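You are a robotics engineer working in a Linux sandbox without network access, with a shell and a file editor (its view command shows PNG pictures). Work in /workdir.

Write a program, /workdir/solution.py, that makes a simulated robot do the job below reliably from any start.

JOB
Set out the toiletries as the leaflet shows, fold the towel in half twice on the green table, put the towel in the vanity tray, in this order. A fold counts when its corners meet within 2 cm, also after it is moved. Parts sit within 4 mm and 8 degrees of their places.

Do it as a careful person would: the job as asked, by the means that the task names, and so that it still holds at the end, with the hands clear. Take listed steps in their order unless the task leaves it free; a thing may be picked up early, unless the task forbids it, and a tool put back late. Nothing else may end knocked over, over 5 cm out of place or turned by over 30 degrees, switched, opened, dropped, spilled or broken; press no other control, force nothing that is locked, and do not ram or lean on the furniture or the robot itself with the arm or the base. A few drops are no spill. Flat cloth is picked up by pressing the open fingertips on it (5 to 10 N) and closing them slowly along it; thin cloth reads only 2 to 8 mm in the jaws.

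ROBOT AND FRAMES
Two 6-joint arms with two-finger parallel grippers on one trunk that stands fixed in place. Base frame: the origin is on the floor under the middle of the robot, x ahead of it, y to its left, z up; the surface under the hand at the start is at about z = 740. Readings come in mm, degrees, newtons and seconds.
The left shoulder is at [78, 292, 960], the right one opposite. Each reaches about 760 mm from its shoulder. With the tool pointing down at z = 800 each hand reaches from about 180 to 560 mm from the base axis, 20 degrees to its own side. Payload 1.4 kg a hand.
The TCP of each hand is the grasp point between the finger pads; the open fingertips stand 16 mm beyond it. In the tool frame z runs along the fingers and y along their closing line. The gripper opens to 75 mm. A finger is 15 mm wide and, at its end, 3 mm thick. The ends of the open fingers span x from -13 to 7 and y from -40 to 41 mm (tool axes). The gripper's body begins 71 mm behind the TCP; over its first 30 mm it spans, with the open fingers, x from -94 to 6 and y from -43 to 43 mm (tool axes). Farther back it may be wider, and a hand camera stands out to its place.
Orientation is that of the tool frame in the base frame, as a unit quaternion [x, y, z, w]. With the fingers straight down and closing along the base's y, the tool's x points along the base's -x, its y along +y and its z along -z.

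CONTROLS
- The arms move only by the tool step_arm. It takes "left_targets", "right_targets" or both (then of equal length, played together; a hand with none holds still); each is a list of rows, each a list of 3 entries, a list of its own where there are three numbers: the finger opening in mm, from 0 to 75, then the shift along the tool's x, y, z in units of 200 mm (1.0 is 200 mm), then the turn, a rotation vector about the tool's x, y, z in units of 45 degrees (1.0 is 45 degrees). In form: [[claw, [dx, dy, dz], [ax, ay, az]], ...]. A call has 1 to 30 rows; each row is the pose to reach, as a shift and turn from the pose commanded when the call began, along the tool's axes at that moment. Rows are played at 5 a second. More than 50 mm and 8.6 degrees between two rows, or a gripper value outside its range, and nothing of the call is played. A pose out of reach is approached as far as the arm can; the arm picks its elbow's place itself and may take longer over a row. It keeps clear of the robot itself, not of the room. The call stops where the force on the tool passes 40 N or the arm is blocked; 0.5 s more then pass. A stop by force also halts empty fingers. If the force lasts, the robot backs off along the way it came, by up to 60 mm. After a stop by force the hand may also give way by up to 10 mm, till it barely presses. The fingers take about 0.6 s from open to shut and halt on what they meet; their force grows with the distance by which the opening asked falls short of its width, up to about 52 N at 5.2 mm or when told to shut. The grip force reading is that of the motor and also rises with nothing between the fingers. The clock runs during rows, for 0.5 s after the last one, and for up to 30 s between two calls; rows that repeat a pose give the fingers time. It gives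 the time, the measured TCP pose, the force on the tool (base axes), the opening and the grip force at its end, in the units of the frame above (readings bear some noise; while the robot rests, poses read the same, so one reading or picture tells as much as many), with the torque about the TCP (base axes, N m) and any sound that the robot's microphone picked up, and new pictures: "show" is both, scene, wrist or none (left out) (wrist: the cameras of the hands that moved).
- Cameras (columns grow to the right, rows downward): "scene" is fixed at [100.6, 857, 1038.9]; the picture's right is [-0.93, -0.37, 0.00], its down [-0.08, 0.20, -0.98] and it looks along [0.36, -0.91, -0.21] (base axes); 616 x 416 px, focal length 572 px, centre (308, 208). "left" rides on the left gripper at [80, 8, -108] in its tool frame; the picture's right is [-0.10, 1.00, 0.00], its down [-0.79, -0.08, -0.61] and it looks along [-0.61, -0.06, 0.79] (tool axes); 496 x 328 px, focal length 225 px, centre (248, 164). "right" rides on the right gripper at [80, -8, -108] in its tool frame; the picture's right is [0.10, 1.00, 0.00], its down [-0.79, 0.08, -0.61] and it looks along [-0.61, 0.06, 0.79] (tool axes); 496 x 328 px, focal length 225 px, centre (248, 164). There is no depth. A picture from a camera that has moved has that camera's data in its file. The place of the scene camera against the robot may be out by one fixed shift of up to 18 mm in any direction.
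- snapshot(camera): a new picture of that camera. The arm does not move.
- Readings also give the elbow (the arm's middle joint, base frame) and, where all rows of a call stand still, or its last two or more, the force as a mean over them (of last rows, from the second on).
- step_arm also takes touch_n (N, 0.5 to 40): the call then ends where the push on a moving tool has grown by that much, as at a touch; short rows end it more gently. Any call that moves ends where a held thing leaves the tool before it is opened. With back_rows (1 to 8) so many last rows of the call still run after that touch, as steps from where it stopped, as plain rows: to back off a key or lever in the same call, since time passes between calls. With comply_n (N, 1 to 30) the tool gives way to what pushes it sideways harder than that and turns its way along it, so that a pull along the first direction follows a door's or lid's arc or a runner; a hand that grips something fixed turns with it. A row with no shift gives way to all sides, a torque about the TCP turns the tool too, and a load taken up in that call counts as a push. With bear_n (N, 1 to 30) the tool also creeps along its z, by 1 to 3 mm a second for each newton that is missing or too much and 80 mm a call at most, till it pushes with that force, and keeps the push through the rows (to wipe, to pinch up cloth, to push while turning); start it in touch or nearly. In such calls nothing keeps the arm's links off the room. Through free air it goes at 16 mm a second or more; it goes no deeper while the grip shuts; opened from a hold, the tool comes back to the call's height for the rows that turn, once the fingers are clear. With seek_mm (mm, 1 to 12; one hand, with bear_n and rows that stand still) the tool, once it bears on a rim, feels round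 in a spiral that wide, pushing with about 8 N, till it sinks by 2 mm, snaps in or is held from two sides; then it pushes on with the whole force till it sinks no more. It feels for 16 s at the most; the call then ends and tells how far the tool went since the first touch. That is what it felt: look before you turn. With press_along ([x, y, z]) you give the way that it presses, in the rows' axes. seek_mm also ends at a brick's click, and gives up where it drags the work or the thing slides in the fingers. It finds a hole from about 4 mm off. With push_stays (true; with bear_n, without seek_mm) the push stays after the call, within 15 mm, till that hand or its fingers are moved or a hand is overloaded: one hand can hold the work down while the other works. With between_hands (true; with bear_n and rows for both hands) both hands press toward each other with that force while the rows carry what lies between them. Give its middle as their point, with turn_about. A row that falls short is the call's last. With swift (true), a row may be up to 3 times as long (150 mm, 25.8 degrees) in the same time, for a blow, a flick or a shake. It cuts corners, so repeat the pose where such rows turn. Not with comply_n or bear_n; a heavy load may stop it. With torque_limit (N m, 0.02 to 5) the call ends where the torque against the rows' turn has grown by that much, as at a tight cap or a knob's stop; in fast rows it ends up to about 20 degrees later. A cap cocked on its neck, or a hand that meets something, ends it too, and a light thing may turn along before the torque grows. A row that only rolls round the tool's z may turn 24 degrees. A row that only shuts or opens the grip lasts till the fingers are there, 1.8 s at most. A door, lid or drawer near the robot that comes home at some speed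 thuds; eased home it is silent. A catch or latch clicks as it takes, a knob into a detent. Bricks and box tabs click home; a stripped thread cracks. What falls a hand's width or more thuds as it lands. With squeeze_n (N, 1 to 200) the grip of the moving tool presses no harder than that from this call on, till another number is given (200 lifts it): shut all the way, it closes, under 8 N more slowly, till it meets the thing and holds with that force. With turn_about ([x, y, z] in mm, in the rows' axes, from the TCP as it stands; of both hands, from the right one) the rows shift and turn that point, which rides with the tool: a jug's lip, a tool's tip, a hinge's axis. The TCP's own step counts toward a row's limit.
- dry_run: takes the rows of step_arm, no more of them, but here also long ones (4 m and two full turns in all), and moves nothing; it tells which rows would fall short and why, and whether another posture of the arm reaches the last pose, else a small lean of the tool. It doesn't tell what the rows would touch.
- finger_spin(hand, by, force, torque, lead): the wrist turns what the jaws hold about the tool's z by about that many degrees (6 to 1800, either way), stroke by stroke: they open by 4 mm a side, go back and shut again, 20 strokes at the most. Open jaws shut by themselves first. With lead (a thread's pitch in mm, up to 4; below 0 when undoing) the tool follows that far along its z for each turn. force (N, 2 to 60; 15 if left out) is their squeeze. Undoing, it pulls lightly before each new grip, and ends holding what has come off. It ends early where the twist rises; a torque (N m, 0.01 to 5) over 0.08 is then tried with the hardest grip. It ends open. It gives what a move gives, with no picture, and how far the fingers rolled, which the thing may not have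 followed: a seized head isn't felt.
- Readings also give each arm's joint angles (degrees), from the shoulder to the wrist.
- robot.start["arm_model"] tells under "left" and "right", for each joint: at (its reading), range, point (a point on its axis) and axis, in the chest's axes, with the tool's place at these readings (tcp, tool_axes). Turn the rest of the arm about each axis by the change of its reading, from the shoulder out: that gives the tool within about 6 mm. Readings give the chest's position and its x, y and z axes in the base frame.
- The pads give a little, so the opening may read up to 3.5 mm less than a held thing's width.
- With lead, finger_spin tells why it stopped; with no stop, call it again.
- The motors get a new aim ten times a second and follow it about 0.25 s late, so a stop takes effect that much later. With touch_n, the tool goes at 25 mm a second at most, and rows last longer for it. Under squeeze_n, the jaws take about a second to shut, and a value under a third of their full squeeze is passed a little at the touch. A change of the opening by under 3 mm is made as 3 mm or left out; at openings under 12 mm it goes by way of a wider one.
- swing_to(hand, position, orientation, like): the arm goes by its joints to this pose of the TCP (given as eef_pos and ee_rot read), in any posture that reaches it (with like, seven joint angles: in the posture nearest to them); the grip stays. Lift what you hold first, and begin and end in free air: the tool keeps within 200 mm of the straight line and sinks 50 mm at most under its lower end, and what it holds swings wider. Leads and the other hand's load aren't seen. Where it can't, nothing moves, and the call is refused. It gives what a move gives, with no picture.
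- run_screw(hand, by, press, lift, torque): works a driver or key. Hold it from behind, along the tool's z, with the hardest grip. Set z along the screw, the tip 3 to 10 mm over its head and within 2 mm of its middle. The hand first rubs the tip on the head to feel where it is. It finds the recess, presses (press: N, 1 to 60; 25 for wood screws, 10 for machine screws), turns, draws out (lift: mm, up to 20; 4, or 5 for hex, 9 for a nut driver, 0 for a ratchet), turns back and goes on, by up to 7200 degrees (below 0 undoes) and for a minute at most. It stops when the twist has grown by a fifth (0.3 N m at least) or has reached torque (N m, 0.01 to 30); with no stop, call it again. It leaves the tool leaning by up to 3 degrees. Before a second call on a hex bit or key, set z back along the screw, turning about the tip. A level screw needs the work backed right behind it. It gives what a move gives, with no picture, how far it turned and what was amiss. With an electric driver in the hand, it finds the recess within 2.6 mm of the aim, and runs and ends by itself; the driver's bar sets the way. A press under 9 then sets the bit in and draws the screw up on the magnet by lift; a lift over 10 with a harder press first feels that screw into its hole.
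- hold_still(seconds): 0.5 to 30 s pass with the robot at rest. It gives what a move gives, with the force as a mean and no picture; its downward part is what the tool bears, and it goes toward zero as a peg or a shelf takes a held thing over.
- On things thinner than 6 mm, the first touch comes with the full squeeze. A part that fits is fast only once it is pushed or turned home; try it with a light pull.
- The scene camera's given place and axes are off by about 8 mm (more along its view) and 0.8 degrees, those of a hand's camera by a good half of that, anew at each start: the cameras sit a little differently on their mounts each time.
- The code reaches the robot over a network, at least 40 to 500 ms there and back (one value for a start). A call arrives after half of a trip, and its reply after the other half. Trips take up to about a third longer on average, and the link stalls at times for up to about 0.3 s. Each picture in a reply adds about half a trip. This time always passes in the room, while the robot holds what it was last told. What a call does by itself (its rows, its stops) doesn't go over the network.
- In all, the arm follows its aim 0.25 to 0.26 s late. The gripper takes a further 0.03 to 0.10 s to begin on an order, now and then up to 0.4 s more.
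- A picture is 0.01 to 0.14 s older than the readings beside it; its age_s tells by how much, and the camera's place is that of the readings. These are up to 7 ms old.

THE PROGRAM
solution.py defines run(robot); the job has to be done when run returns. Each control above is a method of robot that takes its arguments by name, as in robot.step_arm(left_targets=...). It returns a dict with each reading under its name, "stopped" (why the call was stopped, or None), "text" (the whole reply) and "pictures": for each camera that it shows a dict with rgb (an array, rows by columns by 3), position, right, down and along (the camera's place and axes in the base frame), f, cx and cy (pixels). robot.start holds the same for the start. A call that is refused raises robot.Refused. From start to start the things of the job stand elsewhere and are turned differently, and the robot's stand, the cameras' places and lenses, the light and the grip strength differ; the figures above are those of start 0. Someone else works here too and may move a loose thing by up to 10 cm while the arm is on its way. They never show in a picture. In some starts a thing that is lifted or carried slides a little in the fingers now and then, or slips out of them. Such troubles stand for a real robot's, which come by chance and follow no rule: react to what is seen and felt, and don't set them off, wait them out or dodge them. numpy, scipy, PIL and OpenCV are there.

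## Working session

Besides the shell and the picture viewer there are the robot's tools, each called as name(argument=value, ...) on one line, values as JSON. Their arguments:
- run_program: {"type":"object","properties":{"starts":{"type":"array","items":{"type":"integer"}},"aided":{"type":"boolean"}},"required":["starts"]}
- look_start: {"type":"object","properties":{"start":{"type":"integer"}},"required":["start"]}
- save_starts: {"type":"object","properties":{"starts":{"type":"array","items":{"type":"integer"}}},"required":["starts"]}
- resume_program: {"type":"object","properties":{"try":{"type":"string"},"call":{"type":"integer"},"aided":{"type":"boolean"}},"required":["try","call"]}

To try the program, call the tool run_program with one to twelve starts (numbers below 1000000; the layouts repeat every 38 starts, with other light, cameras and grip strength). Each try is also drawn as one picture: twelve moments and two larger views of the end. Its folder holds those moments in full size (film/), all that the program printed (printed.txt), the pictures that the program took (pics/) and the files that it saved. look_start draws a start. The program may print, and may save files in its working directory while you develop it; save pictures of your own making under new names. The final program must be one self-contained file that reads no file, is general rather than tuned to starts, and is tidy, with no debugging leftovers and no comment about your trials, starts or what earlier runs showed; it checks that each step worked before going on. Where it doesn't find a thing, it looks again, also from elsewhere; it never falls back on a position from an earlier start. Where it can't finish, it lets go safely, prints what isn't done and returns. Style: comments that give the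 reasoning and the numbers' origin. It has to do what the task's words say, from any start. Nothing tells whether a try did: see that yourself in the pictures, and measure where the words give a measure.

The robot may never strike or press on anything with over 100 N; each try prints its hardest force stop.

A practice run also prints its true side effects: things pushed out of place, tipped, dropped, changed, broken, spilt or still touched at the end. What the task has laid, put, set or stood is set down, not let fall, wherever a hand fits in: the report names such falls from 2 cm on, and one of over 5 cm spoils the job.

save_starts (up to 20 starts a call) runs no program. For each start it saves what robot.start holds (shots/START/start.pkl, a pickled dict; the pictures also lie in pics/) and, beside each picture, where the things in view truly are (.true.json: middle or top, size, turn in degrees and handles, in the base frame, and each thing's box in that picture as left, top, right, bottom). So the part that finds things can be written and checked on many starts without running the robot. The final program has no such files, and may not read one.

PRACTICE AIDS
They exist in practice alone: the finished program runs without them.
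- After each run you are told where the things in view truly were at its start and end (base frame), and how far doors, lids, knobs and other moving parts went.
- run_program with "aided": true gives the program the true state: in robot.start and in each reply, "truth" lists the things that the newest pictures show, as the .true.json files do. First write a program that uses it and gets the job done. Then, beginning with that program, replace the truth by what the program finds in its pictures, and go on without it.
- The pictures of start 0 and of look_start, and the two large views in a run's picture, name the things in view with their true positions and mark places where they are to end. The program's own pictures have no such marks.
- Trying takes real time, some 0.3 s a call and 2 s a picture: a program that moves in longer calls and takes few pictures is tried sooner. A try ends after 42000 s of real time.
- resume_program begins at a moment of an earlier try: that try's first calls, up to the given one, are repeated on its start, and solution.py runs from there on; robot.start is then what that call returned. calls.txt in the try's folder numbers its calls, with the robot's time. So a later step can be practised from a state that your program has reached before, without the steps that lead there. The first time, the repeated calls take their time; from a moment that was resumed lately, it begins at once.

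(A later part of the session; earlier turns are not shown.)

run_program(starts=[1045,1022,1060,1012,1013,1014,1015,1024,1025,1026,1027,1028], aided=true)

```text
start 1045: the program ran to its end; ended at 2342 s after 1370 calls; force stops 0; side effects: none; picture: runs/069_start1045/film.png
truly, at the start (base frame, mm): lotion bottle middle [235.0, 246.0, 779.0], turned -159.0 degrees; mouthwash bottle middle [397.0, 119.0, 779.0], turned -100.0 degrees; bath gel bottle middle [389.0, 295.0, 779.0], turned -135.0 degrees; dental kit middle [433.0, 67.0, 785.0], turned -46.0 degrees; wrapped soap middle [536.0, -25.0, 750.0], turned -45.0 degrees; towel middle [313.0, 524.0, 761.0], its own corners [[291.0, 548.0, 743.0], [411.0, 520.0, 744.0], [382.0, 442.0, 765.0], [192.0, 518.0, 743.0]], 29% lying open; vanity tray top [573.0, 233.0, 746.0], turned -45.0 degrees
truly, at the end (base frame, mm): lotion bottle middle [749.0, 213.0, 787.0], turned -151.0 degrees; mouthwash bottle middle [713.0, 178.0, 787.0], turned -78.0 degrees; bath gel bottle middle [678.0, 142.0, 787.0], turned -139.0 degrees; dental kit middle [642.0, 106.0, 793.0], turned -45.0 degrees; wrapped soap middle [599.0, 66.0, 768.0], turned -5.0 degrees; towel middle [555.0, 203.0, 759.0], its own corners [[447.0, 227.0, 749.0], [449.0, 228.0, 770.0], [437.0, 231.0, 760.0], [446.0, 233.0, 754.0]], 25% lying open; green table top [467.0, 495.0, 740.0], turned -45.0 degrees; vanity tray top [573.0, 233.0, 746.0], turned -45.0 degrees; leaflet middle [669.0, 507.0, 873.0], turned -48.0 degrees

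start 1022: the program ran to its end; ended at 1747 s after 924 calls; force stops 0; side effects: none; picture: runs/069_start1022/film.png
truly, at the start (base frame, mm): lotion bottle middle [498.0, 31.0, 779.0], turned -170.0 degrees; mouthwash bottle middle [346.0, 171.0, 779.0], turned -61.0 degrees; bath gel bottle middle [416.0, 131.0, 779.0], turned 146.0 degrees; dental kit middle [448.0, 84.0, 785.0], turned 20.0 degrees; wrapped soap middle [630.0, -22.0, 750.0], turned -7.0 degrees; towel middle [227.0, 544.0, 760.0], its own corners [[207.0, 569.0, 743.0], [317.0, 527.0, 743.0], [287.0, 434.0, 745.0], [108.0, 564.0, 743.0]], 31% lying open; green table top [431.0, 530.0, 740.0], turned -45.0 degrees; vanity tray middle [562.0, 244.0, 752.0], turned -45.0 degrees; leaflet middle [693.0, 540.0, 873.0], turned -50.0 degrees
truly, at the end (base frame, mm): lotion bottle middle [714.0, 248.0, 787.0], turned 160.0 degrees; mouthwash bottle middle [679.0, 213.0, 787.0], turned -20.0 degrees; bath gel bottle middle [643.0, 178.0, 787.0], turned -178.0 degrees; dental kit middle [606.0, 143.0, 793.0], turned 136.0 degrees; wrapped soap middle [566.0, 100.0, 768.0], turned 45.0 degrees; towel middle [518.0, 245.0, 759.0], its own corners [[405.0, 272.0, 750.0], [411.0, 270.0, 773.0], [408.0, 274.0, 766.0], [408.0, 275.0, 761.0]], 26% lying open; green table top [431.0, 530.0, 740.0], turned -45.0 degrees; vanity tray top [538.0, 268.0, 746.0], turned -45.0 degrees

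start 1060: the program ran to its end; ended at 958 s after 508 calls; force stops 0; side effects: none; picture: runs/069_start1060/film.png
truly, at the start (base frame, mm): lotion bottle middle [498.0, 31.0, 779.0], turned -170.0 degrees; mouthwash bottle middle [346.0, 171.0, 779.0], turned -61.0 degrees; bath gel bottle middle [416.0, 131.0, 779.0], turned 146.0 degrees; dental kit middle [448.0, 84.0, 785.0], turned 20.0 degrees; wrapped soap middle [630.0, -22.0, 750.0], turned -7.0 degrees; towel middle [227.0, 544.0, 760.0], its own corners [[207.0, 569.0, 743.0], [317.0, 527.0, 743.0], [287.0, 434.0, 745.0], [108.0, 564.0, 743.0]], 31% lying open; green table top [431.0, 530.0, 740.0], turned -45.0 degrees; vanity tray top [538.0, 268.0, 746.0], turned -45.0 degrees; vanity tray middle [562.0, 244.0, 752.0], turned -45.0 degrees
truly, at the end (base frame, mm): lotion bottle middle [714.0, 248.0, 787.0], turned 149.0 degrees; mouthwash bottle middle [679.0, 213.0, 787.0], turned -16.0 degrees; bath gel bottle middle [643.0, 178.0, 787.0], turned -179.0 degrees; dental kit middle [608.0, 142.0, 793.0], turned 134.0 degrees; wrapped soap middle [563.0, 99.0, 768.0], turned 37.0 degrees; towel middle [513.0, 238.0, 759.0], its own corners [[406.0, 253.0, 749.0], [404.0, 262.0, 771.0], [397.0, 264.0, 761.0], [401.0, 264.0, 755.0]], 26% lying open; green table top [431.0, 530.0, 740.0], turned -45.0 degrees; vanity tray top [538.0, 268.0, 746.0], turned -45.0 degrees

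start 1012: the program ran to its end; ended at 933 s after 563 calls; force stops 0; side effects: none; picture: runs/069_start1012/film.png
truly, at the start (base frame, mm): lotion bottle middle [374.0, 115.0, 779.0], turned -24.0 degrees; mouthwash bottle middle [302.0, 210.0, 779.0], turned 65.0 degrees; bath gel bottle middle [290.0, -28.0, 779.0], turned -127.0 degrees; dental kit middle [269.0, -82.0, 785.0], turned 88.0 degrees; wrapped soap middle [295.0, -299.0, 750.0], turned -167.0 degrees; towel middle [425.0, 376.0, 762.0], its own corners [[419.0, 413.0, 743.0], [514.0, 333.0, 744.0], [456.0, 277.0, 770.0], [318.0, 435.0, 743.0]], 29% lying open; green table top [580.0, 220.0, 740.0], turned -90.0 degrees; vanity tray top [470.0, -41.0, 746.0], turned -90.0 degrees; vanity tray middle [470.0, -75.0, 752.0], turned -90.0 degrees
truly, at the end (base frame, mm): lotion bottle middle [581.0, -178.0, 787.0], turned -68.0 degrees; mouthwash bottle middle [531.0, -178.0, 787.0], turned 15.0 degrees; bath gel bottle middle [480.0, -178.0, 787.0], turned -159.0 degrees; dental kit middle [431.0, -179.0, 793.0], turned 90.0 degrees; wrapped soap middle [369.0, -177.0, 768.0], turned -113.0 degrees; towel middle [423.0, -45.0, 759.0], its own corners [[353.0, 38.0, 749.0], [349.0, 41.0, 772.0], [350.0, 49.0, 761.0], [355.0, 50.0, 755.0]], 26% lying open; green table top [580.0, 220.0, 740.0], turned -90.0 degrees; vanity tray top [470.0, -41.0, 746.0], turned -90.0 degrees; vanity tray middle [470.0, -75.0, 752.0], turned -90.0 degrees

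start 1013: the program ran to its end; ended at 1058 s after 539 calls; force stops 0; side effects: none; picture: runs/069_start1013/film.png
truly, at the start (base frame, mm): lotion bottle middle [414.0, 38.0, 779.0], turned 131.0 degrees; mouthwash bottle middle [493.0, -456.0, 779.0], turned -11.0 degrees; bath gel bottle middle [328.0, -167.0, 779.0], turned -65.0 degrees; dental kit middle [344.0, -353.0, 785.0], turned -90.0 degrees; wrapped soap middle [348.0, -498.0, 750.0], turned 59.0 degrees; towel middle [490.0, 155.0, 762.0], its own corners [[499.0, 188.0, 743.0], [491.0, 34.0, 743.0], [488.0, 47.0, 752.0], [420.0, 258.0, 743.0]], 31% lying open; green table top [630.0, 20.0, 740.0], turned -90.0 degrees; vanity tray top [520.0, -241.0, 746.0], turned -90.0 degrees; vanity tray middle [520.0, -275.0, 752.0], turned -90.0 degrees
truly, at the end (base frame, mm): lotion bottle middle [630.0, -378.0, 787.0], turned 77.0 degrees; mouthwash bottle middle [580.0, -377.0, 787.0], turned -11.0 degrees; bath gel bottle middle [531.0, -379.0, 787.0], turned -91.0 degrees; dental kit middle [479.0, -379.0, 793.0], turned -90.0 degrees; wrapped soap middle [420.0, -379.0, 768.0], turned 89.0 degrees; towel middle [480.0, -247.0, 759.0], its own corners [[416.0, -160.0, 749.0], [410.0, -157.0, 766.0], [410.0, -148.0, 759.0], [418.0, -151.0, 754.0]], 27% lying open; green table top [630.0, 20.0, 740.0], turned -90.0 degrees; vanity tray top [520.0, -241.0, 746.0], turned -90.0 degrees; vanity tray middle [520.0, -275.0, 752.0], turned -90.0 degrees

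start 1014: the program ran to its end; ended at 1118 s after 625 calls; force stops 0; side effects: none; picture: runs/069_start1014/film.png
truly, at the start (base frame, mm): lotion bottle middle [380.0, -43.0, 779.0], turned -157.0 degrees; mouthwash bottle middle [368.0, -458.0, 779.0], turned -52.0 degrees; bath gel bottle middle [427.0, 29.0, 779.0], turned 111.0 degrees; dental kit middle [266.0, -412.0, 785.0], turned 105.0 degrees; wrapped soap middle [279.0, -288.0, 750.0], turned -2.0 degrees; towel middle [427.0, 111.0, 764.0], its own corners [[442.0, 132.0, 743.0], [488.0, 38.0, 743.0], [413.0, -4.0, 799.0], [351.0, 206.0, 743.0]], 29% lying open; green table top [580.0, 20.0, 740.0], turned -90.0 degrees; vanity tray top [470.0, -241.0, 746.0], turned -90.0 degrees; vanity tray middle [470.0, -275.0, 752.0], turned -90.0 degrees
truly, at the end (base frame, mm): lotion bottle middle [581.0, -378.0, 787.0], turned 149.0 degrees; mouthwash bottle middle [530.0, -379.0, 787.0], turned -30.0 degrees; bath gel bottle middle [481.0, -379.0, 787.0], turned 51.0 degrees; dental kit middle [430.0, -379.0, 793.0], turned 89.0 degrees; wrapped soap middle [369.0, -378.0, 768.0], turned -67.0 degrees; towel middle [430.0, -243.0, 759.0], its own corners [[364.0, -157.0, 751.0], [362.0, -153.0, 771.0], [367.0, -142.0, 767.0], [365.0, -150.0, 757.0]], 26% lying open; green table top [580.0, 20.0, 740.0], turned -90.0 degrees; vanity tray top [470.0, -241.0, 746.0], turned -90.0 degrees; vanity tray middle [470.0, -275.0, 752.0], turned -90.0 degrees

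start 1015: the program ran to its end; ended at 829 s after 517 calls; force stops 0; side effects: none; picture: runs/069_start1015/film.png
truly, at the start (base frame, mm): lotion bottle middle [306.0, 49.0, 779.0], turned 71.0 degrees; mouthwash bottle middle [393.0, 148.0, 779.0], turned -16.0 degrees; bath gel bottle middle [375.0, 214.0, 779.0], turned 80.0 degrees; dental kit middle [314.0, -73.0, 785.0], turned -21.0 degrees; wrapped soap middle [325.0, -300.0, 750.0], turned -52.0 degrees; towel middle [502.0, 281.0, 761.0], its own corners [[509.0, 315.0, 743.0], [551.0, 198.0, 744.0], [473.0, 180.0, 775.0], [433.0, 384.0, 743.0]], 30% lying open; green table top [630.0, 170.0, 740.0], turned -90.0 degrees; vanity tray top [520.0, -91.0, 746.0], turned -90.0 degrees; vanity tray middle [520.0, -125.0, 752.0], turned -90.0 degrees
truly, at the end (base frame, mm): lotion bottle middle [629.0, -229.0, 787.0], turned 11.0 degrees; mouthwash bottle middle [581.0, -228.0, 787.0], turned -60.0 degrees; bath gel bottle middle [531.0, -228.0, 787.0], turned 38.0 degrees; dental kit middle [481.0, -229.0, 793.0], turned -91.0 degrees; wrapped soap middle [420.0, -229.0, 768.0], turned -18.0 degrees; towel middle [475.0, -92.0, 760.0], its own corners [[395.0, -10.0, 752.0], [388.0, -22.0, 769.0], [398.0, -11.0, 762.0], [398.0, -3.0, 757.0]], 26% lying open; green table top [630.0, 170.0, 740.0], turned -90.0 degrees; vanity tray top [520.0, -91.0, 746.0], turned -90.0 degrees; vanity tray middle [520.0, -125.0, 752.0], turned -90.0 degrees

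start 1024: the program ran to its end; ended at 880 s after 484 calls; force stops 0; side effects: none; picture: runs/069_start1024/film.png
truly, at the start (base frame, mm): lotion bottle middle [565.0, 117.0, 779.0], turned -154.0 degrees; mouthwash bottle middle [439.0, 0.0, 779.0], turned -74.0 degrees; bath gel bottle middle [440.0, 117.0, 779.0], turned -169.0 degrees; dental kit middle [474.0, -355.0, 785.0], turned -162.0 degrees; wrapped soap middle [431.0, -202.0, 750.0], turned 60.0 degrees; towel middle [560.0, 333.0, 761.0], its own corners [[561.0, 367.0, 743.0], [618.0, 254.0, 744.0], [551.0, 223.0, 774.0], [471.0, 428.0, 743.0]], 28% lying open; green table top [730.0, 170.0, 740.0], turned -90.0 degrees; vanity tray top [620.0, -91.0, 746.0], turned -90.0 degrees
truly, at the end (base frame, mm): lotion bottle middle [729.0, -228.0, 787.0], turned -178.0 degrees; mouthwash bottle middle [681.0, -227.0, 787.0], turned -109.0 degrees; bath gel bottle middle [630.0, -228.0, 787.0], turned 142.0 degrees; dental kit middle [579.0, -229.0, 793.0], turned -90.0 degrees; wrapped soap middle [520.0, -228.0, 768.0], turned 42.0 degrees; towel middle [578.0, -95.0, 759.0], its own corners [[514.0, -3.0, 749.0], [512.0, -5.0, 771.0], [518.0, 7.0, 766.0], [515.0, -2.0, 755.0]], 25% lying open; green table top [730.0, 170.0, 740.0], turned -90.0 degrees; vanity tray top [620.0, -91.0, 746.0], turned -90.0 degrees

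start 1025: the program ran to its end; ended at 1231 s after 678 calls; force stops 0; side effects: none; picture: runs/069_start1025/film.png
truly, at the start (base frame, mm): lotion bottle middle [378.0, 153.0, 779.0], turned 120.0 degrees; mouthwash bottle middle [480.0, 79.0, 779.0], turned -18.0 degrees; bath gel bottle middle [318.0, -22.0, 779.0], turned 179.0 degrees; dental kit middle [314.0, -119.0, 785.0], turned -113.0 degrees; wrapped soap middle [319.0, -251.0, 750.0], turned -123.0 degrees; towel middle [481.0, 334.0, 761.0], its own corners [[477.0, 370.0, 743.0], [559.0, 271.0, 743.0], [507.0, 224.0, 750.0], [376.0, 407.0, 743.0]], 28% lying open; green table top [630.0, 170.0, 740.0], turned -90.0 degrees; vanity tray top [520.0, -91.0, 746.0], turned -90.0 degrees; vanity tray middle [520.0, -125.0, 752.0], turned -90.0 degrees
truly, at the end (base frame, mm): lotion bottle middle [630.0, -228.0, 787.0], turned 61.0 degrees; mouthwash bottle middle [581.0, -228.0, 787.0], turned -40.0 degrees; bath gel bottle middle [531.0, -229.0, 787.0], turned 129.0 degrees; dental kit middle [481.0, -229.0, 793.0], turned -90.0 degrees; wrapped soap middle [419.0, -229.0, 768.0], turned -166.0 degrees; towel middle [477.0, -96.0, 760.0], its own corners [[415.0, -2.0, 752.0], [415.0, -5.0, 771.0], [420.0, 6.0, 765.0], [418.0, 4.0, 757.0]], 25% lying open; green table top [630.0, 170.0, 740.0], turned -90.0 degrees; vanity tray top [520.0, -91.0, 746.0], turned -90.0 degrees; vanity tray middle [520.0, -125.0, 752.0], turned -90.0 degrees

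start 1026: the program ran to its end; ended at 4562 s after 2472 calls; force stops 0; side effects: none; picture: runs/069_start1026/film.png
truly, at the start (base frame, mm): lotion bottle middle [371.0, 185.0, 779.0], turned 177.0 degrees; mouthwash bottle middle [466.0, 154.0, 779.0], turned 16.0 degrees; bath gel bottle middle [321.0, -171.0, 779.0], turned -171.0 degrees; dental kit middle [473.0, -357.0, 785.0], turned 52.0 degrees; wrapped soap middle [318.0, 3.0, 750.0], turned -2.0 degrees; towel middle [483.0, 265.0, 760.0], its own corners [[502.0, 305.0, 743.0], [526.0, 185.0, 744.0], [438.0, 149.0, 744.0], [431.0, 386.0, 743.0]], 31% lying open; green table top [630.0, 170.0, 740.0], turned -90.0 degrees; vanity tray top [520.0, -91.0, 746.0], turned -90.0 degrees; vanity tray middle [520.0, -125.0, 752.0], turned -90.0 degrees
truly, at the end (base frame, mm): lotion bottle middle [629.0, -227.0, 787.0], turned -161.0 degrees; mouthwash bottle middle [580.0, -228.0, 787.0], turned -22.0 degrees; bath gel bottle middle [531.0, -228.0, 787.0], turned 155.0 degrees; dental kit middle [481.0, -228.0, 793.0], turned 89.0 degrees; wrapped soap middle [420.0, -229.0, 768.0], turned -57.0 degrees; towel middle [478.0, -95.0, 759.0], its own corners [[409.0, -6.0, 749.0], [403.0, -13.0, 771.0], [407.0, 0.0, 760.0], [413.0, -2.0, 753.0]], 27% lying open; green table top [630.0, 170.0, 740.0], turned -90.0 degrees; vanity tray top [520.0, -91.0, 746.0], turned -90.0 degrees; vanity tray middle [520.0, -125.0, 752.0], turned -90.0 degrees

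start 1027: the program ran to its end; ended at 825 s after 488 calls; force stops 0; side effects: none; picture: runs/069_start1027/film.png
truly, at the start (base frame, mm): lotion bottle middle [430.0, 69.0, 779.0], turned 90.0 degrees; mouthwash bottle middle [443.0, -75.0, 779.0], turned 164.0 degrees; bath gel bottle middle [449.0, -278.0, 779.0], turned 85.0 degrees; dental kit middle [400.0, -147.0, 785.0], turned -89.0 degrees; wrapped soap middle [543.0, -404.0, 750.0], turned -158.0 degrees; towel middle [536.0, 372.0, 762.0], its own corners [[544.0, 408.0, 743.0], [600.0, 292.0, 743.0], [539.0, 264.0, 770.0], [454.0, 470.0, 743.0]], 30% lying open; green table top [730.0, 170.0, 740.0], turned -90.0 degrees; vanity tray top [620.0, -91.0, 746.0], turned -90.0 degrees; vanity tray middle [620.0, -125.0, 752.0], turned -90.0 degrees
truly, at the end (base frame, mm): lotion bottle middle [730.0, -228.0, 787.0], turned 38.0 degrees; mouthwash bottle middle [680.0, -227.0, 787.0], turned 180.0 degrees; bath gel bottle middle [629.0, -229.0, 787.0], turned 81.0 degrees; dental kit middle [580.0, -229.0, 793.0], turned -90.0 degrees; wrapped soap middle [521.0, -228.0, 768.0], turned -160.0 degrees; towel middle [582.0, -101.0, 760.0], its own corners [[521.0, -5.0, 749.0], [524.0, -17.0, 779.0], [516.0, -3.0, 761.0], [521.0, -5.0, 755.0]], 25% lying open; green table top [730.0, 170.0, 740.0], turned -90.0 degrees; vanity tray top [620.0, -91.0, 746.0], turned -90.0 degrees

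start 1028: the program ran to its end; ended at 871 s after 600 calls; force stops 0; side effects: none; picture: runs/069_start1028/film.png
truly, at the start (base frame, mm): lotion bottle middle [329.0, -387.0, 779.0], turned 47.0 degrees; mouthwash bottle middle [305.0, 117.0, 779.0], turned 123.0 degrees; bath gel bottle middle [391.0, 57.0, 779.0], turned -28.0 degrees; dental kit middle [236.0, -207.0, 785.0], turned 74.0 degrees; wrapped soap middle [214.0, -274.0, 750.0], turned -172.0 degrees; towel middle [309.0, 242.0, 759.0], its own corners [[315.0, 272.0, 743.0], [362.0, 170.0, 744.0], [271.0, 117.0, 743.0], [235.0, 356.0, 743.0]], 32% lying open; green table top [530.0, 120.0, 740.0], turned -90.0 degrees; vanity tray top [420.0, -141.0, 746.0], turned -90.0 degrees; vanity tray middle [420.0, -175.0, 752.0], turned -90.0 degrees; leaflet middle [695.0, -27.0, 873.0], turned -86.0 degrees
truly, at the end (base frame, mm): lotion bottle middle [529.0, -279.0, 787.0], turned 71.0 degrees; mouthwash bottle middle [479.0, -279.0, 787.0], turned 67.0 degrees; bath gel bottle middle [430.0, -279.0, 787.0], turned -68.0 degrees; dental kit middle [379.0, -279.0, 793.0], turned 90.0 degrees; wrapped soap middle [319.0, -279.0, 768.0], turned -140.0 degrees; towel middle [381.0, -145.0, 759.0], its own corners [[310.0, -60.0, 749.0], [305.0, -60.0, 772.0], [309.0, -49.0, 762.0], [314.0, -52.0, 756.0]], 26% lying open; green table top [530.0, 120.0, 740.0], turned -90.0 degrees; vanity tray top [420.0, -141.0, 746.0], turned -90.0 degrees; vanity tray middle [420.0, -175.0, 752.0], turned -90.0 degrees
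```

```bash
cd /workdir && ls && ls runs | tail -30 && cat ov.sh && cat sp.sh && cat an8.py && cat judge.py && wc -l src/*
```

```text
an1.py
an10.py
an10b.py
an11.py
an12.py
an13.py
an14.py
an15.py
an2.py
an3.py
an4.py
an5.py
an6.py
an7.py
an8.py
an9.py
both.py
build.py
cases.pkl
ck0.py
col0.py
col1.py
col2.py
col3.pkl
col3.py
col4.py
col5.py
col6.pkl
col6.py
col7.py
dr0.py
ed.py
exp
fr0.pkl
fr0.py
fr1.py
fr2.py
it0.py
it1.py
it2.py
it3.py
it4.pkl
it4.py
it5.py
it6.py
it7.py
it8.py
it9.py
judge.py
kin.py
ks.py
lay.py
mk30.py
mont.py
nf.sh
ov.sh
pics
pl0.py
pl1.py
pl2.py
pl3.py
pl4.py
rg0.py
rg1.py
rm0.py
rp.py
runs
rw0.py
shots
shots.py
si0.py
si1.py
solution.py
sp.sh
src
st0.py
start0
summ.py
t1.py
t2.py
tip0.py
tip1.py
tr0.py
tr1.pkl
tr1.py
tr2.pkl
tr2.py
tr3.py
tr4.py
v
064_start260
064_start261
064_start263
065_start1000
065_start1001
065_start1002
065_start1003
065_start1004
065_start1005
065_start1006
065_start1007
065_start1008
065_start1009
065_start1010
065_start1011
066_start1007
067_start1007
068_start1007
069_start1012
069_start1013
069_start1014
069_start1015
069_start1022
069_start1024
069_start1025
069_start1026
069_start1027
069_start1028
069_start1045
069_start1060
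# ov.sh RUN [width]: one line of events for each try
for d in runs/$1_start*; do echo -n "== ${d#*start}: "; grep -E "FAILED|SETOUT|SPREAD|FOLD1|FOLD2|STAGED|STOWED|DONE|TROUBLE|REFUSED|widths|spread:|plucked|taken|UPPER|VARIANT|STOPPED" $d/notes.txt | sed -E 's/SPREAD.*/SPREAD/; s/(FOLD1|FOLD2) .* D/\1/; s/(STAGED|STOWED) .* D/\1/; s/(plucked|taken) .*/\1/; s/; the commanded.*//; s/stopped in row [0-9]+//; s/the towel.s //; s/ +/ /g' | tr '\n' ' ' | cut -c1-${2:-1800}; done
grep -E "misses|stroke|spread:|plucked|taken|laid out|SPREAD|shot|FAILED|FOLD1" runs/$1/notes.txt | sed -E 's/shot ([0-9]) cover ([0-9.]+).*/cover \2/' | tr -s ' ' | awk '{printf "%s%s", $0, /stroke|pluck|taken|spread|laid|SPREAD|FAIL|FOLD/?"\n":" "}' | sed -E 's/ \[[0-9]+\] / /g' | cut -c1-${2:-170}
"""layer offsets (across, along) against the bottom layer at FOLD1, FOLD2, STAGED, STOWED; layers 2,3,4 from below"""
import sys,re,glob,numpy as np
np.set_printoptions(linewidth=200,suppress=True,precision=1)
rows=[]
for run in sys.argv[1:]:
  for d in sorted(glob.glob(f'runs/{run}_start*')):
    last={}
    for l in open(d+'/notes.txt'):
        m=re.match(r'\[\d+\] (FOLD1|FOLD2|STAGED|STOWED) .*?(\[\[.*\]\])',l)
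        if m:
            if m[1]=='FOLD1': last={}
            last[m[1]]=np.array(eval(m[2]),float)
        if m and m[1]=='STOWED' and len(last)==4:
            P=last['FOLD1']; L=sorted(np.flatnonzero(P[:,1]>0),key=lambda i:P[i,2]); 
            # partner along the long side
            mate={0:1,1:0,2:3,3:2}; order=[L[0],L[1],mate[L[1]],mate[L[0]]]
            f1=np.r_[(P[order[1]]-P[order[0]])[:2],(P[order[2]]-P[order[3]])[:2]]
            Q=last['FOLD2'].copy(); Q[0]=0; Q=(Q[order]-Q[order[0]])[:,:2]
            S=np.r_[[[0,0,0]],last['STOWED']]; S=(S[order]-S[order[0]]); S=np.c_[-S[:,1],S[:,0]]
            D=lambda X:np.linalg.norm(X[:,None]-X,axis=-1).max()
            if D(Q)<50:
                rows.append(np.r_[f1,Q[1:].ravel(),D(Q),S[1:].ravel(),D(S)]); print(d[5:].ljust(12),f1.astype(int),Q[1:].ravel().astype(int),int(D(Q)),S[1:].ravel().astype(int),int(D(S)))
R=np.array(rows); print(R.mean(0)); print(R.std(0))
"""corner spreads from pasted end corners"""
import sys,numpy as np
for l in sys.stdin:
    n,c=l.split(' ',1); C=np.array(eval(c),float)
    print(n,'level %.1f'%np.linalg.norm((C[:,None]-C)[...,:2],axis=-1).max(),end=' | ')
   101 src/00_head.py
   321 src/10_arm.py
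    86 src/20_view.py
   288 src/30_tray.py
   208 src/40_room.py
   172 src/50_items.py
   372 src/55_setout.py
   719 src/60_towel.py
    27 src/70_run.py
   162 src/dev.py
  2456 total
```

```bash
cd /workdir && cat src/60_towel.py | head -420
```

```text
# ---------------------------------------------------------------- the towel

# The towel's outline as the hand cameras measure it: flat, folded once, and twice with its bulging crease.
SIZE, STRIP, PACKET = np.array([[395.0, 277.0], [400.0, 143.5], [205.0, 142.0]])
CLOTH, PRESSED = 5.5, 3.5  # a layer's thickness, loose and under a fingertip
ONE_LAYER = 5.2  # the fingers read less than this on an edge or a loop of one layer, and about 8 on two
PINCH = np.array([2.0, 0.0, TIP])  # where the shut fingertips meet the table (tool axes)
HEM = 22.0  # an edge is held this far from its corners: a finger's width and some room for error
HANG = 265.0  # the towel's width, less what is between the fingers

# Ways to pinch the cloth: how far inside the edge the inner finger comes down, the opening, and how many layers lie
# under the inner and the outer finger. With less depth an edge slides out; with more, a loop is drawn in beside it.
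Grip = namedtuple("Grip", "depth jaws inner outer")
SHEET, DOUBLE, CREASE = Grip(21, 43, 1, 0), Grip(28, 48, 2, 0), Grip(35, 58, 4, 0)
UPPER_EDGE, LOOP = Grip(21, 43, 2, 2), Grip(66, 36, 2, 2)


class Undone(Failure):
    """A fold is not good, so the towel has to be opened again."""


def from_plinth(points):
    return norm(np.maximum(points - PLINTH, 0)[..., :2])


def strain(arm, points, nearest, farthest):
    """A cost for working outside these distances from the shoulder, or close to the robot's plinth."""
    radius = norm((points - arm.base)[..., :2])
    return (np.maximum(nearest - radius, 0) ** 2 / 100 + np.maximum(radius - farthest, 0) ** 2 / 400
            + np.maximum(75 - from_plinth(points), 0) ** 2 / 8)


class Outline:
    """The towel as seen from above: what no picture shows to be bare table."""

    def __init__(self, room, views, around, in_tray=False):
        self.views = views  #dbg
        self.chart = Chart(around[:2] - 420, around[:2] + 420, 2.0)
        cells = at(self.chart.cells, TRAY_TOP if in_tray else TABLE_Z + CLOTH)
        seen = sum(view.sample(view.free, cells) > 0.9 for view in views)
        bare = sum(view.sample(view.table(4) | (in_tray & view.wood()), cells) > 0.5 for view in views)
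        ground = room.chart.read(room.table if in_tray else room.bare, cells) > 3
        ground &= (room.tray.to_own(cells)[..., 1] > BAY_MIDDLE[1] - BAY_HALF[1] - 10) & (seen > 0)
        rest = ground & (bare <= 0.3 * seen)
        self.mask = largest(ndimage.binary_opening(rest, np.ones((13, 13))))
        self.mask = ndimage.binary_dilation(self.mask, iterations=30, mask=ndimage.binary_opening(rest, iterations=1))
        self.mask = ndimage.binary_fill_holes(self.mask)
        if not self.mask.any():
            raise Failure("the towel is not in sight")
        self.points = cells[self.mask]
        self.middle = self.points.mean(0)
        # The pictures disagree by some millimetres. That shrinks the outline, but not their mean vote.
        self.votes = (1 - bare / np.maximum(seen, 1)) * ndimage.binary_dilation(self.mask, iterations=8, mask=ground)
        self.cover = len(self.points) * self.chart.step ** 2 / SIZE.prod()
        ring = max(cv2.findContours(self.mask.astype(np.uint8), cv2.RETR_EXTERNAL, cv2.CHAIN_APPROX_NONE)[0], key=len)
        ring = ndimage.gaussian_filter1d(cells[ring[:, 0, 1], ring[:, 0, 0]], 1.2, axis=0, mode="wrap")
        way = np.r_[0, np.cumsum(norm(np.diff(ring, axis=0)))]
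        # The rim runs anticlockwise in steps of 4 mm.
        self.rim = rim = between(ring, np.interp(np.arange(0, way[-1], 4), way, np.arange(len(way))))
        self.normals = np.cross(unit(np.roll(rim, -2, 0) - np.roll(rim, 2, 0)), UP)
        self.bends = wrap(bearing(np.roll(rim, -9, 0) - np.roll(rim, -2, 0))
                          - bearing(np.roll(rim, 2, 0) - np.roll(rim, 9, 0)))

    def frame(self, size):
        """The rectangle of this size that holds the outline and shares most edge with it: corners, anticlockwise
        and starting with a long side."""
        shifts, best = np.arange(-120, 121, 2.0), []
        for yaw in np.arange(0, 180, 1.5):
            axes = turn(yaw * UP)[:, :2]
            own = ((self.rim - self.middle) @ axes)[..., None] - shifts
            out = np.abs(own) - size[:, None] / 2
            facing = np.sign(own) * (self.normals @ axes)[..., None] > 0.96
            score = (facing / (1 + (out / 6) ** 2) - np.clip(out - 6, 0, 20) / 10).sum(0) - 0.1 * np.abs(shifts)
            best.append((score.max(1).sum(), yaw, *shifts[score.argmax(1)]))
        _, yaw, *shift = max(best)
        return self.middle + (shift + size / 2 * [[-1, -1], [1, -1], [1, 1], [-1, 1]]) @ turn(yaw * UP)[:, :2].T

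    def plain_part(self, ends):
        """The ends of that part of a frame's side which the rim follows, short of anything turned in at a corner."""
        way = unit(ends[0] - ends[1])
        along = (self.rim - ends[1])[norm(np.cross(self.rim - ends[1], way)) < 12] @ way
        along = np.array([along.max(initial=SIZE[0] / 2), along.min(initial=SIZE[0] / 2)])
        return ends[1] + np.outer(along + np.clip(along - [SIZE[0], 0], -15, 15), way)

    def girth(self, point, way):
        """The mean width of a band of 60 mm that crosses the towel at a point with this bearing."""
        band = np.abs((self.chart.cells - point[:2]) @ heading(way + 90)[:2]) < 30
        return self.votes[band].sum() * self.chart.step ** 2 / 60


def best_match(view, probes, signs):
    """The index of that set of points which best shows cloth (sign 1) and what it lies on (-1) where it should."""
    cloth = cv2.GaussianBlur(view.free * np.where(view.table(4) | view.wood(), -1.0, 1.0), (0, 0), 1.0)
    scores = view.sample(cloth, probes) @ signs
    best = np.unravel_index(scores.argmax(), scores.shape)
    view.score = scores[best] / len(signs), view.sample(view.free, probes[best]).mean()  #dbg
    if scores[best] < 0.55 * max(view.sample(view.free, probes[best]).sum(), 0.6 * len(signs)):
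        note("  no match", np.array(view.score))  #dbg
        raise Failure("the towel's edge is not where it should be")
    return best


def sharpen_corner(view, corner, inward):
    """Where a square corner of cloth on the bare table lies, from a guess of it and of its diagonal's bearing."""
    leg = grid(np.arange(8, 60, 6), [-5, -3, -1, 1, 3, 5]).reshape(-1, 2)
    probes, signs = at(np.r_[leg, leg[:, ::-1]], 0.0), np.tile(np.sign(leg[:, 1]), 2)
    for step, count in ((2.5, 20), (0.6, 5)):
        places = at(corner[:2] + grid(*[step * np.arange(-count, count + 1)] * 2).reshape(-1, 2), TABLE_Z + CLOTH / 2)
        yaws = inward + step * np.arange(-6, 7, 2)
        i, j = best_match(view, places[:, None, None] + probes @ turn(np.outer(45 - yaws, UP)), signs)
        corner, inward = places[i], yaws[j]
    note("  corner", view.arm.name, corner, inward, np.array(view.score))  #dbg
    return corner


def sharpen_edge(view, point, inward):
    """Where an edge of cloth on the bare table lies, from a guess of a point of it and the bearing across it."""
    probes = at(grid([-7, -5, -3, -1, 1, 3, 5, 7], np.arange(-24, 25, 6)).reshape(-1, 2), CLOTH)
    places = point + np.outer(np.arange(-35, 35, 0.5), heading(inward))
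    return places[best_match(view, places[:, None] + probes @ turn(-inward * UP), np.sign(probes[:, 0]))]


def top_inset(view, corner, inward, layers):
    """The way from this corner of the outline to the top layer's corner. Seen from outside, each layer's edge
    is a step from dark to bright; the innermost step along either side is the top layer's."""
    depths = np.arange(-4.0, 50)
    leg = at(grid(np.arange(24, 52, 3), depths), 0.0)
    points = at(corner + np.array([leg, leg[..., [1, 0, 2]]]) @ turn((45 - inward) * UP), TABLE_Z + layers * CLOTH + 2)
    light = view.sample(np.log(cv2.GaussianBlur(view.light, (0, 0), 0.8) + 10), points)
    fine, coarse = (ndimage.gaussian_filter(light, (0, 0.5, blur), (0, 0, 1)) for blur in (1, 5))
    sharp = (fine - coarse > 0.04) & (ndimage.minimum_filter1d(view.sample(view.free, points), 11) > 0.9)
    return at(np.median((sharp * depths).max(2), 1)[::-1], 0.0) @ turn((45 - inward) * UP)


def line(left, right, depth=0.0):
    """The middle of a line that far inside an edge with these ends, and the bearing across it."""
    inward = bearing(left - right) - 90
    return at((left + right) / 2, TABLE_Z) + depth * heading(inward), inward


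def over(point, inward, *steps):
    """Stations for a hold, from steps (forth, up, tilt) that count from a point."""
    return [(point + forth * heading(inward) + up * UP, inward, *tilt) for forth, up, *tilt in steps]


class Hold:
    """One or both hands on an edge of the towel. They are led by a point on the line that they grip and by the
    bearing `inward`, across the edge, in which the cloth lay from it at first."""

    def __init__(self, room, grip, places, *stations):
        """`places` tells how far to the left of the point each arm grips."""
        self.room, self.body, self.grip, self.places, self.hung = room, room.body, grip, places, False
        self.tilt = np.degrees(np.arcsin((grip.inner - grip.outer) * PRESSED / grip.jaws))  # both fingertips then bear
        self.sags, self.pitches, self.turns = dict.fromkeys(places, 0.0), {}, {}
        self.choose_turns(*stations)

    def choose_turns(self, *stations):
        """Of the two ways in which a hand can be turned, take the one that suits all stations (point, inward)."""
        for arm in self.places:
            aims = np.array([inward - bearing(self.spot(arm, point, inward) - arm.base) for point, inward in stations])
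            self.turns[arm] = min((90, -90), key=lambda side: np.abs(wrap(aims + side)).max())

    def spot(self, arm, point, inward):
        return point + self.places[arm] * heading(inward + 90) + self.sags[arm] * UP

    def pose(self, arm, point, inward, tilt=0.0, gap=0.0):
        """The hand's place, axes and pitch along the edge. A tilt of the fingers toward `inward` only bends the
        cloth, while any other turn twists it. Open fingers keep exactly to the tilt."""
        leans = [0] if gap else np.arange(-80, 81, 8)
        off, pitch, lean = grid([-16, -8, 0, 8, 16], np.arange(-20, 61, 5), leans).reshape(-1, 3).T
        R = turn(np.outer(-self.tilt - tilt - lean, heading(inward + 90))) @ tool(inward + self.turns[arm] + off, pitch)
        p = self.spot(arm, point, inward) - R @ PINCH
        twist = 1.5 * np.abs(pitch - self.pitches[arm]) if self.pitches else 0.7 * np.abs(pitch)
        cost = 2 * np.abs(off) + 0.6 * np.abs(lean) + twist
        for elbow in (58, 42, 0) if point[2] < TABLE_Z + 70 else (0,):  # a nearly straight arm is hard to steer
            best = self.room.best_pose(arm, p, R, cost, gap, ["arms"], 5.0, elbow)
            if best is not None:
                self.info = (off[best], pitch[best], lean[best])  #dbg
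                return p[best], R[best], pitch[best]
        raise Failure("a part of the towel is out of reach")

    def reaches(self, stations):
        try:
            return all(self.pose(arm, *station) for station in stations for arm in self.places)
        except Failure:
            return False

    def hover(self, point, inward):
        """Open the hands over their places and look."""
        for arm in self.places:
            p, R, _ = self.pose(arm, point - self.grip.jaws / 2 * heading(inward), inward, gap=self.grip.jaws)
            self.room.travel(arm, p + 75 * UP, R)
            self.body.grip(arm, self.grip.jaws, squeeze_n=200)
        return [self.body.look(arm) for arm in self.places]

    def pinch(self, point, inward):
        """The inner finger holds the cloth down while the outer one sweeps the edge up against it."""
        jaws, height = self.grip.jaws, self.grip.inner * PRESSED
        across = heading(inward) * np.cos(np.radians(self.tilt)) + UP * np.sin(np.radians(self.tilt))
        poses = {arm: self.pose(arm, point + height * UP, inward, gap=jaws) for arm in self.places}
        opened = {arm: (p - jaws / 2 * across, R) for arm, (p, R, _) in poses.items()}
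        # A first touch tells the true height: 5 mm of error would be 4 N of pressure.
        self.body.move_all({arm: [(p + 35 * UP, R), (p - np.clip(3.5 * arm.give(), 4, 8) * UP, R)]
                            for arm, (p, R) in opened.items()}, speed=45)
        felt = {arm: (arm.pose()[0] - p)[2] for arm, (p, _) in opened.items()}
        self.body.move_all({arm: [(p + (felt[arm] + z) * UP, R) for z in (14, 2)]
                            for arm, (p, R) in opened.items()}, speed=60)
        gaps = np.r_[jaws, np.linspace(jaws, 0, 18), 0, 0]
        for _ in range(4):
            try:  # without a push from the side, the soft arm would let the inner finger slide by 8 mm first
                self.body.track({arm: (arm.solve(p + felt[arm] * UP - gaps[:, None] / 2 * across, R, arm.q)[0], gaps)
                                 for arm, (p, R, _) in poses.items()}, press=5.5, way=0.35 * across - UP)
                break
            except Slipped:  # the cloth gives way between the pads as it rises: go on from there
                opening = max(arm.opening for arm in poses)
                gaps = np.r_[opening, opening, gaps[gaps < opening], 0]
        for arm, (p, _, pitch) in poses.items():  # an arm that reaches far is truly lower than it reads
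            self.sags[arm], self.pitches[arm] = arm.pose()[0][2] - p[2] + height, pitch
            note("  pinch", arm.name, (arm.pose()[0] - p) @ turn(inward * UP), "gap", arm.opening, arm.force, "pitch", pitch, "felt", felt[arm])  #dbg
        self.check()

    def check(self):
        if min(arm.opening for arm in self.places) < 1.2:
            raise Slipped("the towel is not in the fingers")

    def lead(self, stations, speed=100.0):
        """Go through (point, inward) or (point, inward, tilt)."""
        self.body.move_all({arm: [self.pose(arm, *station)[:2] for station in stations] for arm in self.places}, speed)
        for arm in self.places: note("  led", arm.name, (arm.pose()[0] - self.pose(arm, *stations[-1])[0]) @ turn(stations[-1][1] * UP), np.array(self.info), "gap", arm.opening)  #dbg
        self.check()

    def let_go(self, outward, share=1.0):
        """Open toward the side on which the edge is to fall (by a share of that where room is short), and rise."""
        poses, way, self.places = {arm: arm.pose() for arm in self.places}, share * heading(outward), {}
        self.body.move_all({arm: [(p + 4 * UP + 12 * way, R, 24), (p + 22 * UP + 25 * way, R, 24 + 20 * share)]
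                            for arm, (p, R) in poses.items()}, speed=25)
        self.body.move_all({arm: [(p + 85 * UP + 25 * way, R)] for arm, (p, R) in poses.items()})


class Towel:
    """Spreads the towel, folds it and brings it into the tray. It lies to the left of the tray, so the left arm does
    what takes one hand."""

    def __init__(self, room):
        self.room, self.body, self.arm = room, room.body, room.body.left
        hidden = (room.bare > 10) & (room.seen > 1) & (room.green <= 0.2 * room.seen)
        self.middle = at(room.chart.cells.reshape(-1, 2)[room.chart.depth(hidden).argmax()], TABLE_Z)
        self.creased, self.hold, self.site = False, None, None
        self.axis = None  # once it is folded twice, the bearing from the second crease to the open end

    def put_away(self):
        """Take the steps in turn. Each begins with a look at what the one before has left."""
        steps = [self.first_fold, self.second_fold, self.check_packet, self.stow]
        done = tries = refolds = 0
        while done < len(steps):
            try:
                steps[done]()
                done, tries = done + 1, 0
            except Failure as failure:
                note("FAILED", done, failure)  #dbg
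                self.set_down()
                tries += 1
                if isinstance(failure, Undone) or (tries > 3 and done in (1, 2)):
                    done, tries, refolds = 0, 0, refolds + 1
                if refolds > 4 or tries > 9:
                    raise

    def survey(self, distance=430, in_tray=False):
        """Take pictures until each part of the towel's surroundings shows in two of them."""
        arm = self.room.nearer_arm(self.middle) if in_tray else self.arm
        self.room.make_way(arm)
        if arm.gap:
            self.body.grip(arm, 0)
        views = [self.room.look_at(arm, self.middle, distance) or self.body.look(arm)]
        while True:
            outline = Outline(self.room, views, self.middle, in_tray)
            spots = (outline.rim + 25 * outline.normals)[::8]
            lack = np.maximum(2 - sum(view.sample(view.free, spots) > 0.9 for view in views), 0)
            if len(views) > 5 or (lack.max() < 2 and lack.mean() < 0.2):
                break
            views.append(self.room.look_over(views[0], spots, lack ** 2))
        if self.room.tray_astray(views):
            self.room.look_at_tray()
            self.room.make_way(arm)
            outline = Outline(self.room, views, self.middle, in_tray)
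        self.middle = outline.middle
        shot(self.room, outline)  #dbg
        return outline

    def draw_back(self):
        """Draw the heap away from the toiletries, in case it covers one."""
        start = at(self.survey().middle, TABLE_Z + 3)
        ends = start + 130 * heading(self.room.tray.yaw + np.array([90, 65, 115, 40]))
        self.slide(np.linspace(start, ends[self.within_reach(ends).argmax()], 3))

    def choose_site(self):
        """Where both hands fold best: the middle of the folded towel's open edge, and the bearing across it."""
        tray = self.room.tray
        x, y, yaw = grid(np.arange(-235, 40, 10), np.arange(300, 640, 10), np.arange(-50, 31, 5)).reshape(-1, 3).T
        places = tray.to_room(at(np.c_[x, y], TABLE_Z))
        strip = at(np.array([[0, 1], [0, -1], [1, -1], [1, 1]]) * SIZE[::-1] / 2, 0.0)
        corners = places[:, None] + strip @ turn(np.outer(-yaw, UP))
        spine = np.linspace(corners[:, 1:3].mean(1), corners[:, ::3].mean(1), 5)  # the way of the second fold
        cost = (20 * self.off_table(corners, np.array([55, 55, 25, 25, 55, 55, 55, 25]))
                + strain(self.body.left, corners, 280, 450).sum(1) + strain(self.body.left, spine, 290, 900).sum(0)
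                + strain(self.body.right, corners[:, 1:3], 280, np.array([440, 520])).sum(1))
        for i in np.argsort(cost)[:300:3]:
            site = places[i], yaw[i]
            hold = Hold(self.room, SHEET, self.span(SIZE[0], 15), site)
            if hold.reaches(over(*site, (-10, 11), (0, HANG + 45), (170, 115))):
                note("site", *site, tray.to_own(site[0]), cost[i], cost.min())  #dbg
                return site
        raise Failure("there is no room on the table to fold the towel")

    def off_table(self, corners, margin):
        marks = np.concatenate([corners, (corners + np.roll(corners, 1, -2)) / 2], -2)
        return (np.maximum(margin - self.room.chart.read(self.room.bare, marks), 0) ** 2 / 80).sum(-1)

    def awkwardness(self, corners):
        """For the two long sides of rectangles: how hard it is for both hands to take them by their ends."""
        left, right = corners[..., ::2, :], corners[..., 1::2, :]
        askew = wrap(bearing(left - right) - 90 - self.site[1])
        return strain(self.body.left, left, 250, 470) + strain(self.body.right, right, 250, 530) + askew ** 2 / 200

    def misplacement(self, corners, care, shunned):
        """How badly rectangles lie: off the bare table or, as far as that is of concern yet, so that no long side
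        but a shunned one is handy."""
        awkward = np.where(shunned, np.inf, self.awkwardness(corners)).min(-1)
        return self.off_table(corners, 30) / 2 + 6 * care * (np.sqrt(9 + awkward) - 3)

    def best_stroke(self, outline, corners, tired, *concern):
        """The straight stroke (worth, from, to) that promises to open most of what the outline lacks of its frame,
        and to leave the towel well placed. It tries other directions than the tired ones."""
        ways, middle = heading(np.arange(0, 360, 15.0)), outline.middle
        lack = np.maximum((corners @ ways.T).max(0) - (outline.rim @ ways.T).max(0) - 6, 0)
        ends = (outline.rim @ ways.T).argmax(0)
        sharp = ndimage.maximum_filter1d(outline.bends, 5, mode="wrap")[ends] > 75
        inner = outline.points[outline.chart.depth(outline.mask)[outline.mask] > 20]
        inner = inner[self.within_reach(inner)]
        ahead, aside = (inner - middle) @ ways.T, (inner - middle) @ np.cross(ways, UP).T
        which = np.tile(np.repeat(np.arange(len(ways)), 5), 2)
        start = inner[np.repeat(np.r_[ahead.argmax(0), (ahead - np.abs(aside)).argmax(0)], 5)]
        way = heading(bearing(start - middle) + np.tile([-50, -25, 0, 25, 50], 2 * len(ways)))
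        pushed = np.maximum((outline.rim @ way.T).max(0) - (start * way).sum(1) - 50, 0)
        centre, turned, unrolled, risk = np.tile(middle, (len(start), 1)), np.zeros(len(start)), 0.0, 0.0
        best = (-np.inf, None, None)
        for length in np.arange(20, 341, 20.0):
            # A sheet dragged at one point turns as a body would whose radius of gyration is 130 mm.
            lever = start + (length - 10) * way - centre
            spin = np.cross(lever, 20 * way) / (130 ** 2 + norm(lever)[:, None] ** 2)
            shift = 20 * way - np.cross(spin, lever)
            centre, turned = centre + shift, turned + np.degrees(spin[:, 2])
            # What is tucked under at the trailing side sticks to the table and unrolls at half the speed.
            outward = heading(bearing(ways) + turned[:, None])
            moves = shift[:, None] + np.cross(spin[:, None], 180 * outward)
            back = -(moves * outward).sum(2)
            unrolled = unrolled + back / 2 * (back > 0.8 * norm(moves))
            gain = np.minimum(lack, np.maximum(unrolled - 15, 0)).sum(1) / 4
            gain += np.minimum(lack[which], length / 2) * np.where(sharp[which], 1.0, 0.2) * (pushed < 20)
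            gain *= np.prod([1 - 0.7 * np.maximum(way @ old, 0) ** 8 for old in tired] or [1], 0)
            after = centre[:, None] + (np.r_[corners, outline.rim[::6]] - middle) @ turn(-turned[:, None] * UP)
            # A part that gets over the table's edge pulls the rest after it, and the forecast worsens with the length.
            risk = risk + np.maximum(20 + 0.15 * length - self.room.chart.read(self.room.table, after[:, 4:]).min(1), 0)
            worth = gain - self.misplacement(after[:, :4], *concern) - risk - 0.2 * pushed - 0.02 * length
            worth[~self.within_reach(start + length * way)] = -np.inf
            i = worth.argmax()
            if worth[i] > best[0]:
                best = worth[i], start[i], start[i] + length * way[i]
                why = gain[i], self.misplacement(corners, *concern), self.misplacement(after[:, :4], *concern)[i], risk[i], pushed[i], turned[i], length  #dbg
        note("stroke", np.array(why), "lack", lack.max())  #dbg
        return best[0] + self.misplacement(corners, *concern), best[1], best[2]

    def within_reach(self, points):
        radius = norm((points - self.arm.base)[..., :2])
        return (radius > 210) & (radius < 630) & (self.room.chart.read(self.room.bare, points) > 30)

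    def near_side(self, corners):
        """The left and right end of a rectangle's handier long side."""
        return corners.reshape(2, 2, 3)[self.awkwardness(corners).argmin()]

    def spread(self):
        """Stroke the towel until it lies flat with a long side in reach, and return that side's ends. Where strokes
        lead nowhere, lift it and lay it down anew. Tucks at the far side do no harm: they fall out when it hangs."""
        tired, widest, plucks = [], 0.0, 0
        for count in range(40):
            outline = self.survey()
            corners = outline.frame(SIZE)
            for a, b in zip(corners, np.roll(corners, 1, 0)): mark(a, (255, 255, 255), to=b)  #dbg
            sides = corners.reshape(2, 2, 3)
            plain = np.array([outline.plain_part(ends) for ends in sides])
            # Two hands need 220 mm between them.
            usable = (norm(plain[:, 0] - plain[:, 1]) > 220 + 2 * HEM) & (outline.cover > 0.65)
            if outline.cover > widest + 0.03:
                tired, widest = [], outline.cover
            stalled = len(tired) > 2 and usable.any()
            shunned = stalled & ~usable
            side = np.where(shunned, np.inf, self.awkwardness(corners)).argmin()
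            flat = norm(sides[side][:, None] - outline.rim).min(1).max() < 12 and outline.cover > 0.93
            note("misses", norm(sides[:, :, None] - outline.rim).min(2), "plain", norm(plain[:, 0] - plain[:, 1]), side, "tired", len(tired))  #dbg
            care = 2.0 if stalled else 1.0 if flat else 0.5 ** len(tired)
            worth, start, end = self.best_stroke(outline, corners, tired[-3:], care, shunned)
            if flat and worth < care * (5 + count) and self.can_take(sides[side]):
                note("SPREAD", sides[side])  #dbg
                return sides[side]
            try:
                if stalled and not flat and self.can_shake(plain[side]):
                    widest = 0.0
                    self.shake_out(plain[side])
                elif len(tired) > (11 if stalled else 5) or (self.creased and outline.cover < 0.6):
                    widest, plucks, self.creased = 0.0, plucks + 1, False
                    self.pluck(outline, plucks - 1)
                else:
                    mark(start, (0, 255, 255), "%.0f" % worth, to=end)  #dbg
                    tired, self.middle = tired + [unit(end - start)], corners.mean(0) + 0.7 * (end - start)
                    self.slide(at(np.linspace(start, end, 3), TABLE_Z + 3))
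            except Failure as failure:  #dbg
                note("spread:", failure); self.set_down()  #dbg
            except Failure:
                self.set_down()
        raise Undone("the towel could not be spread out")
```

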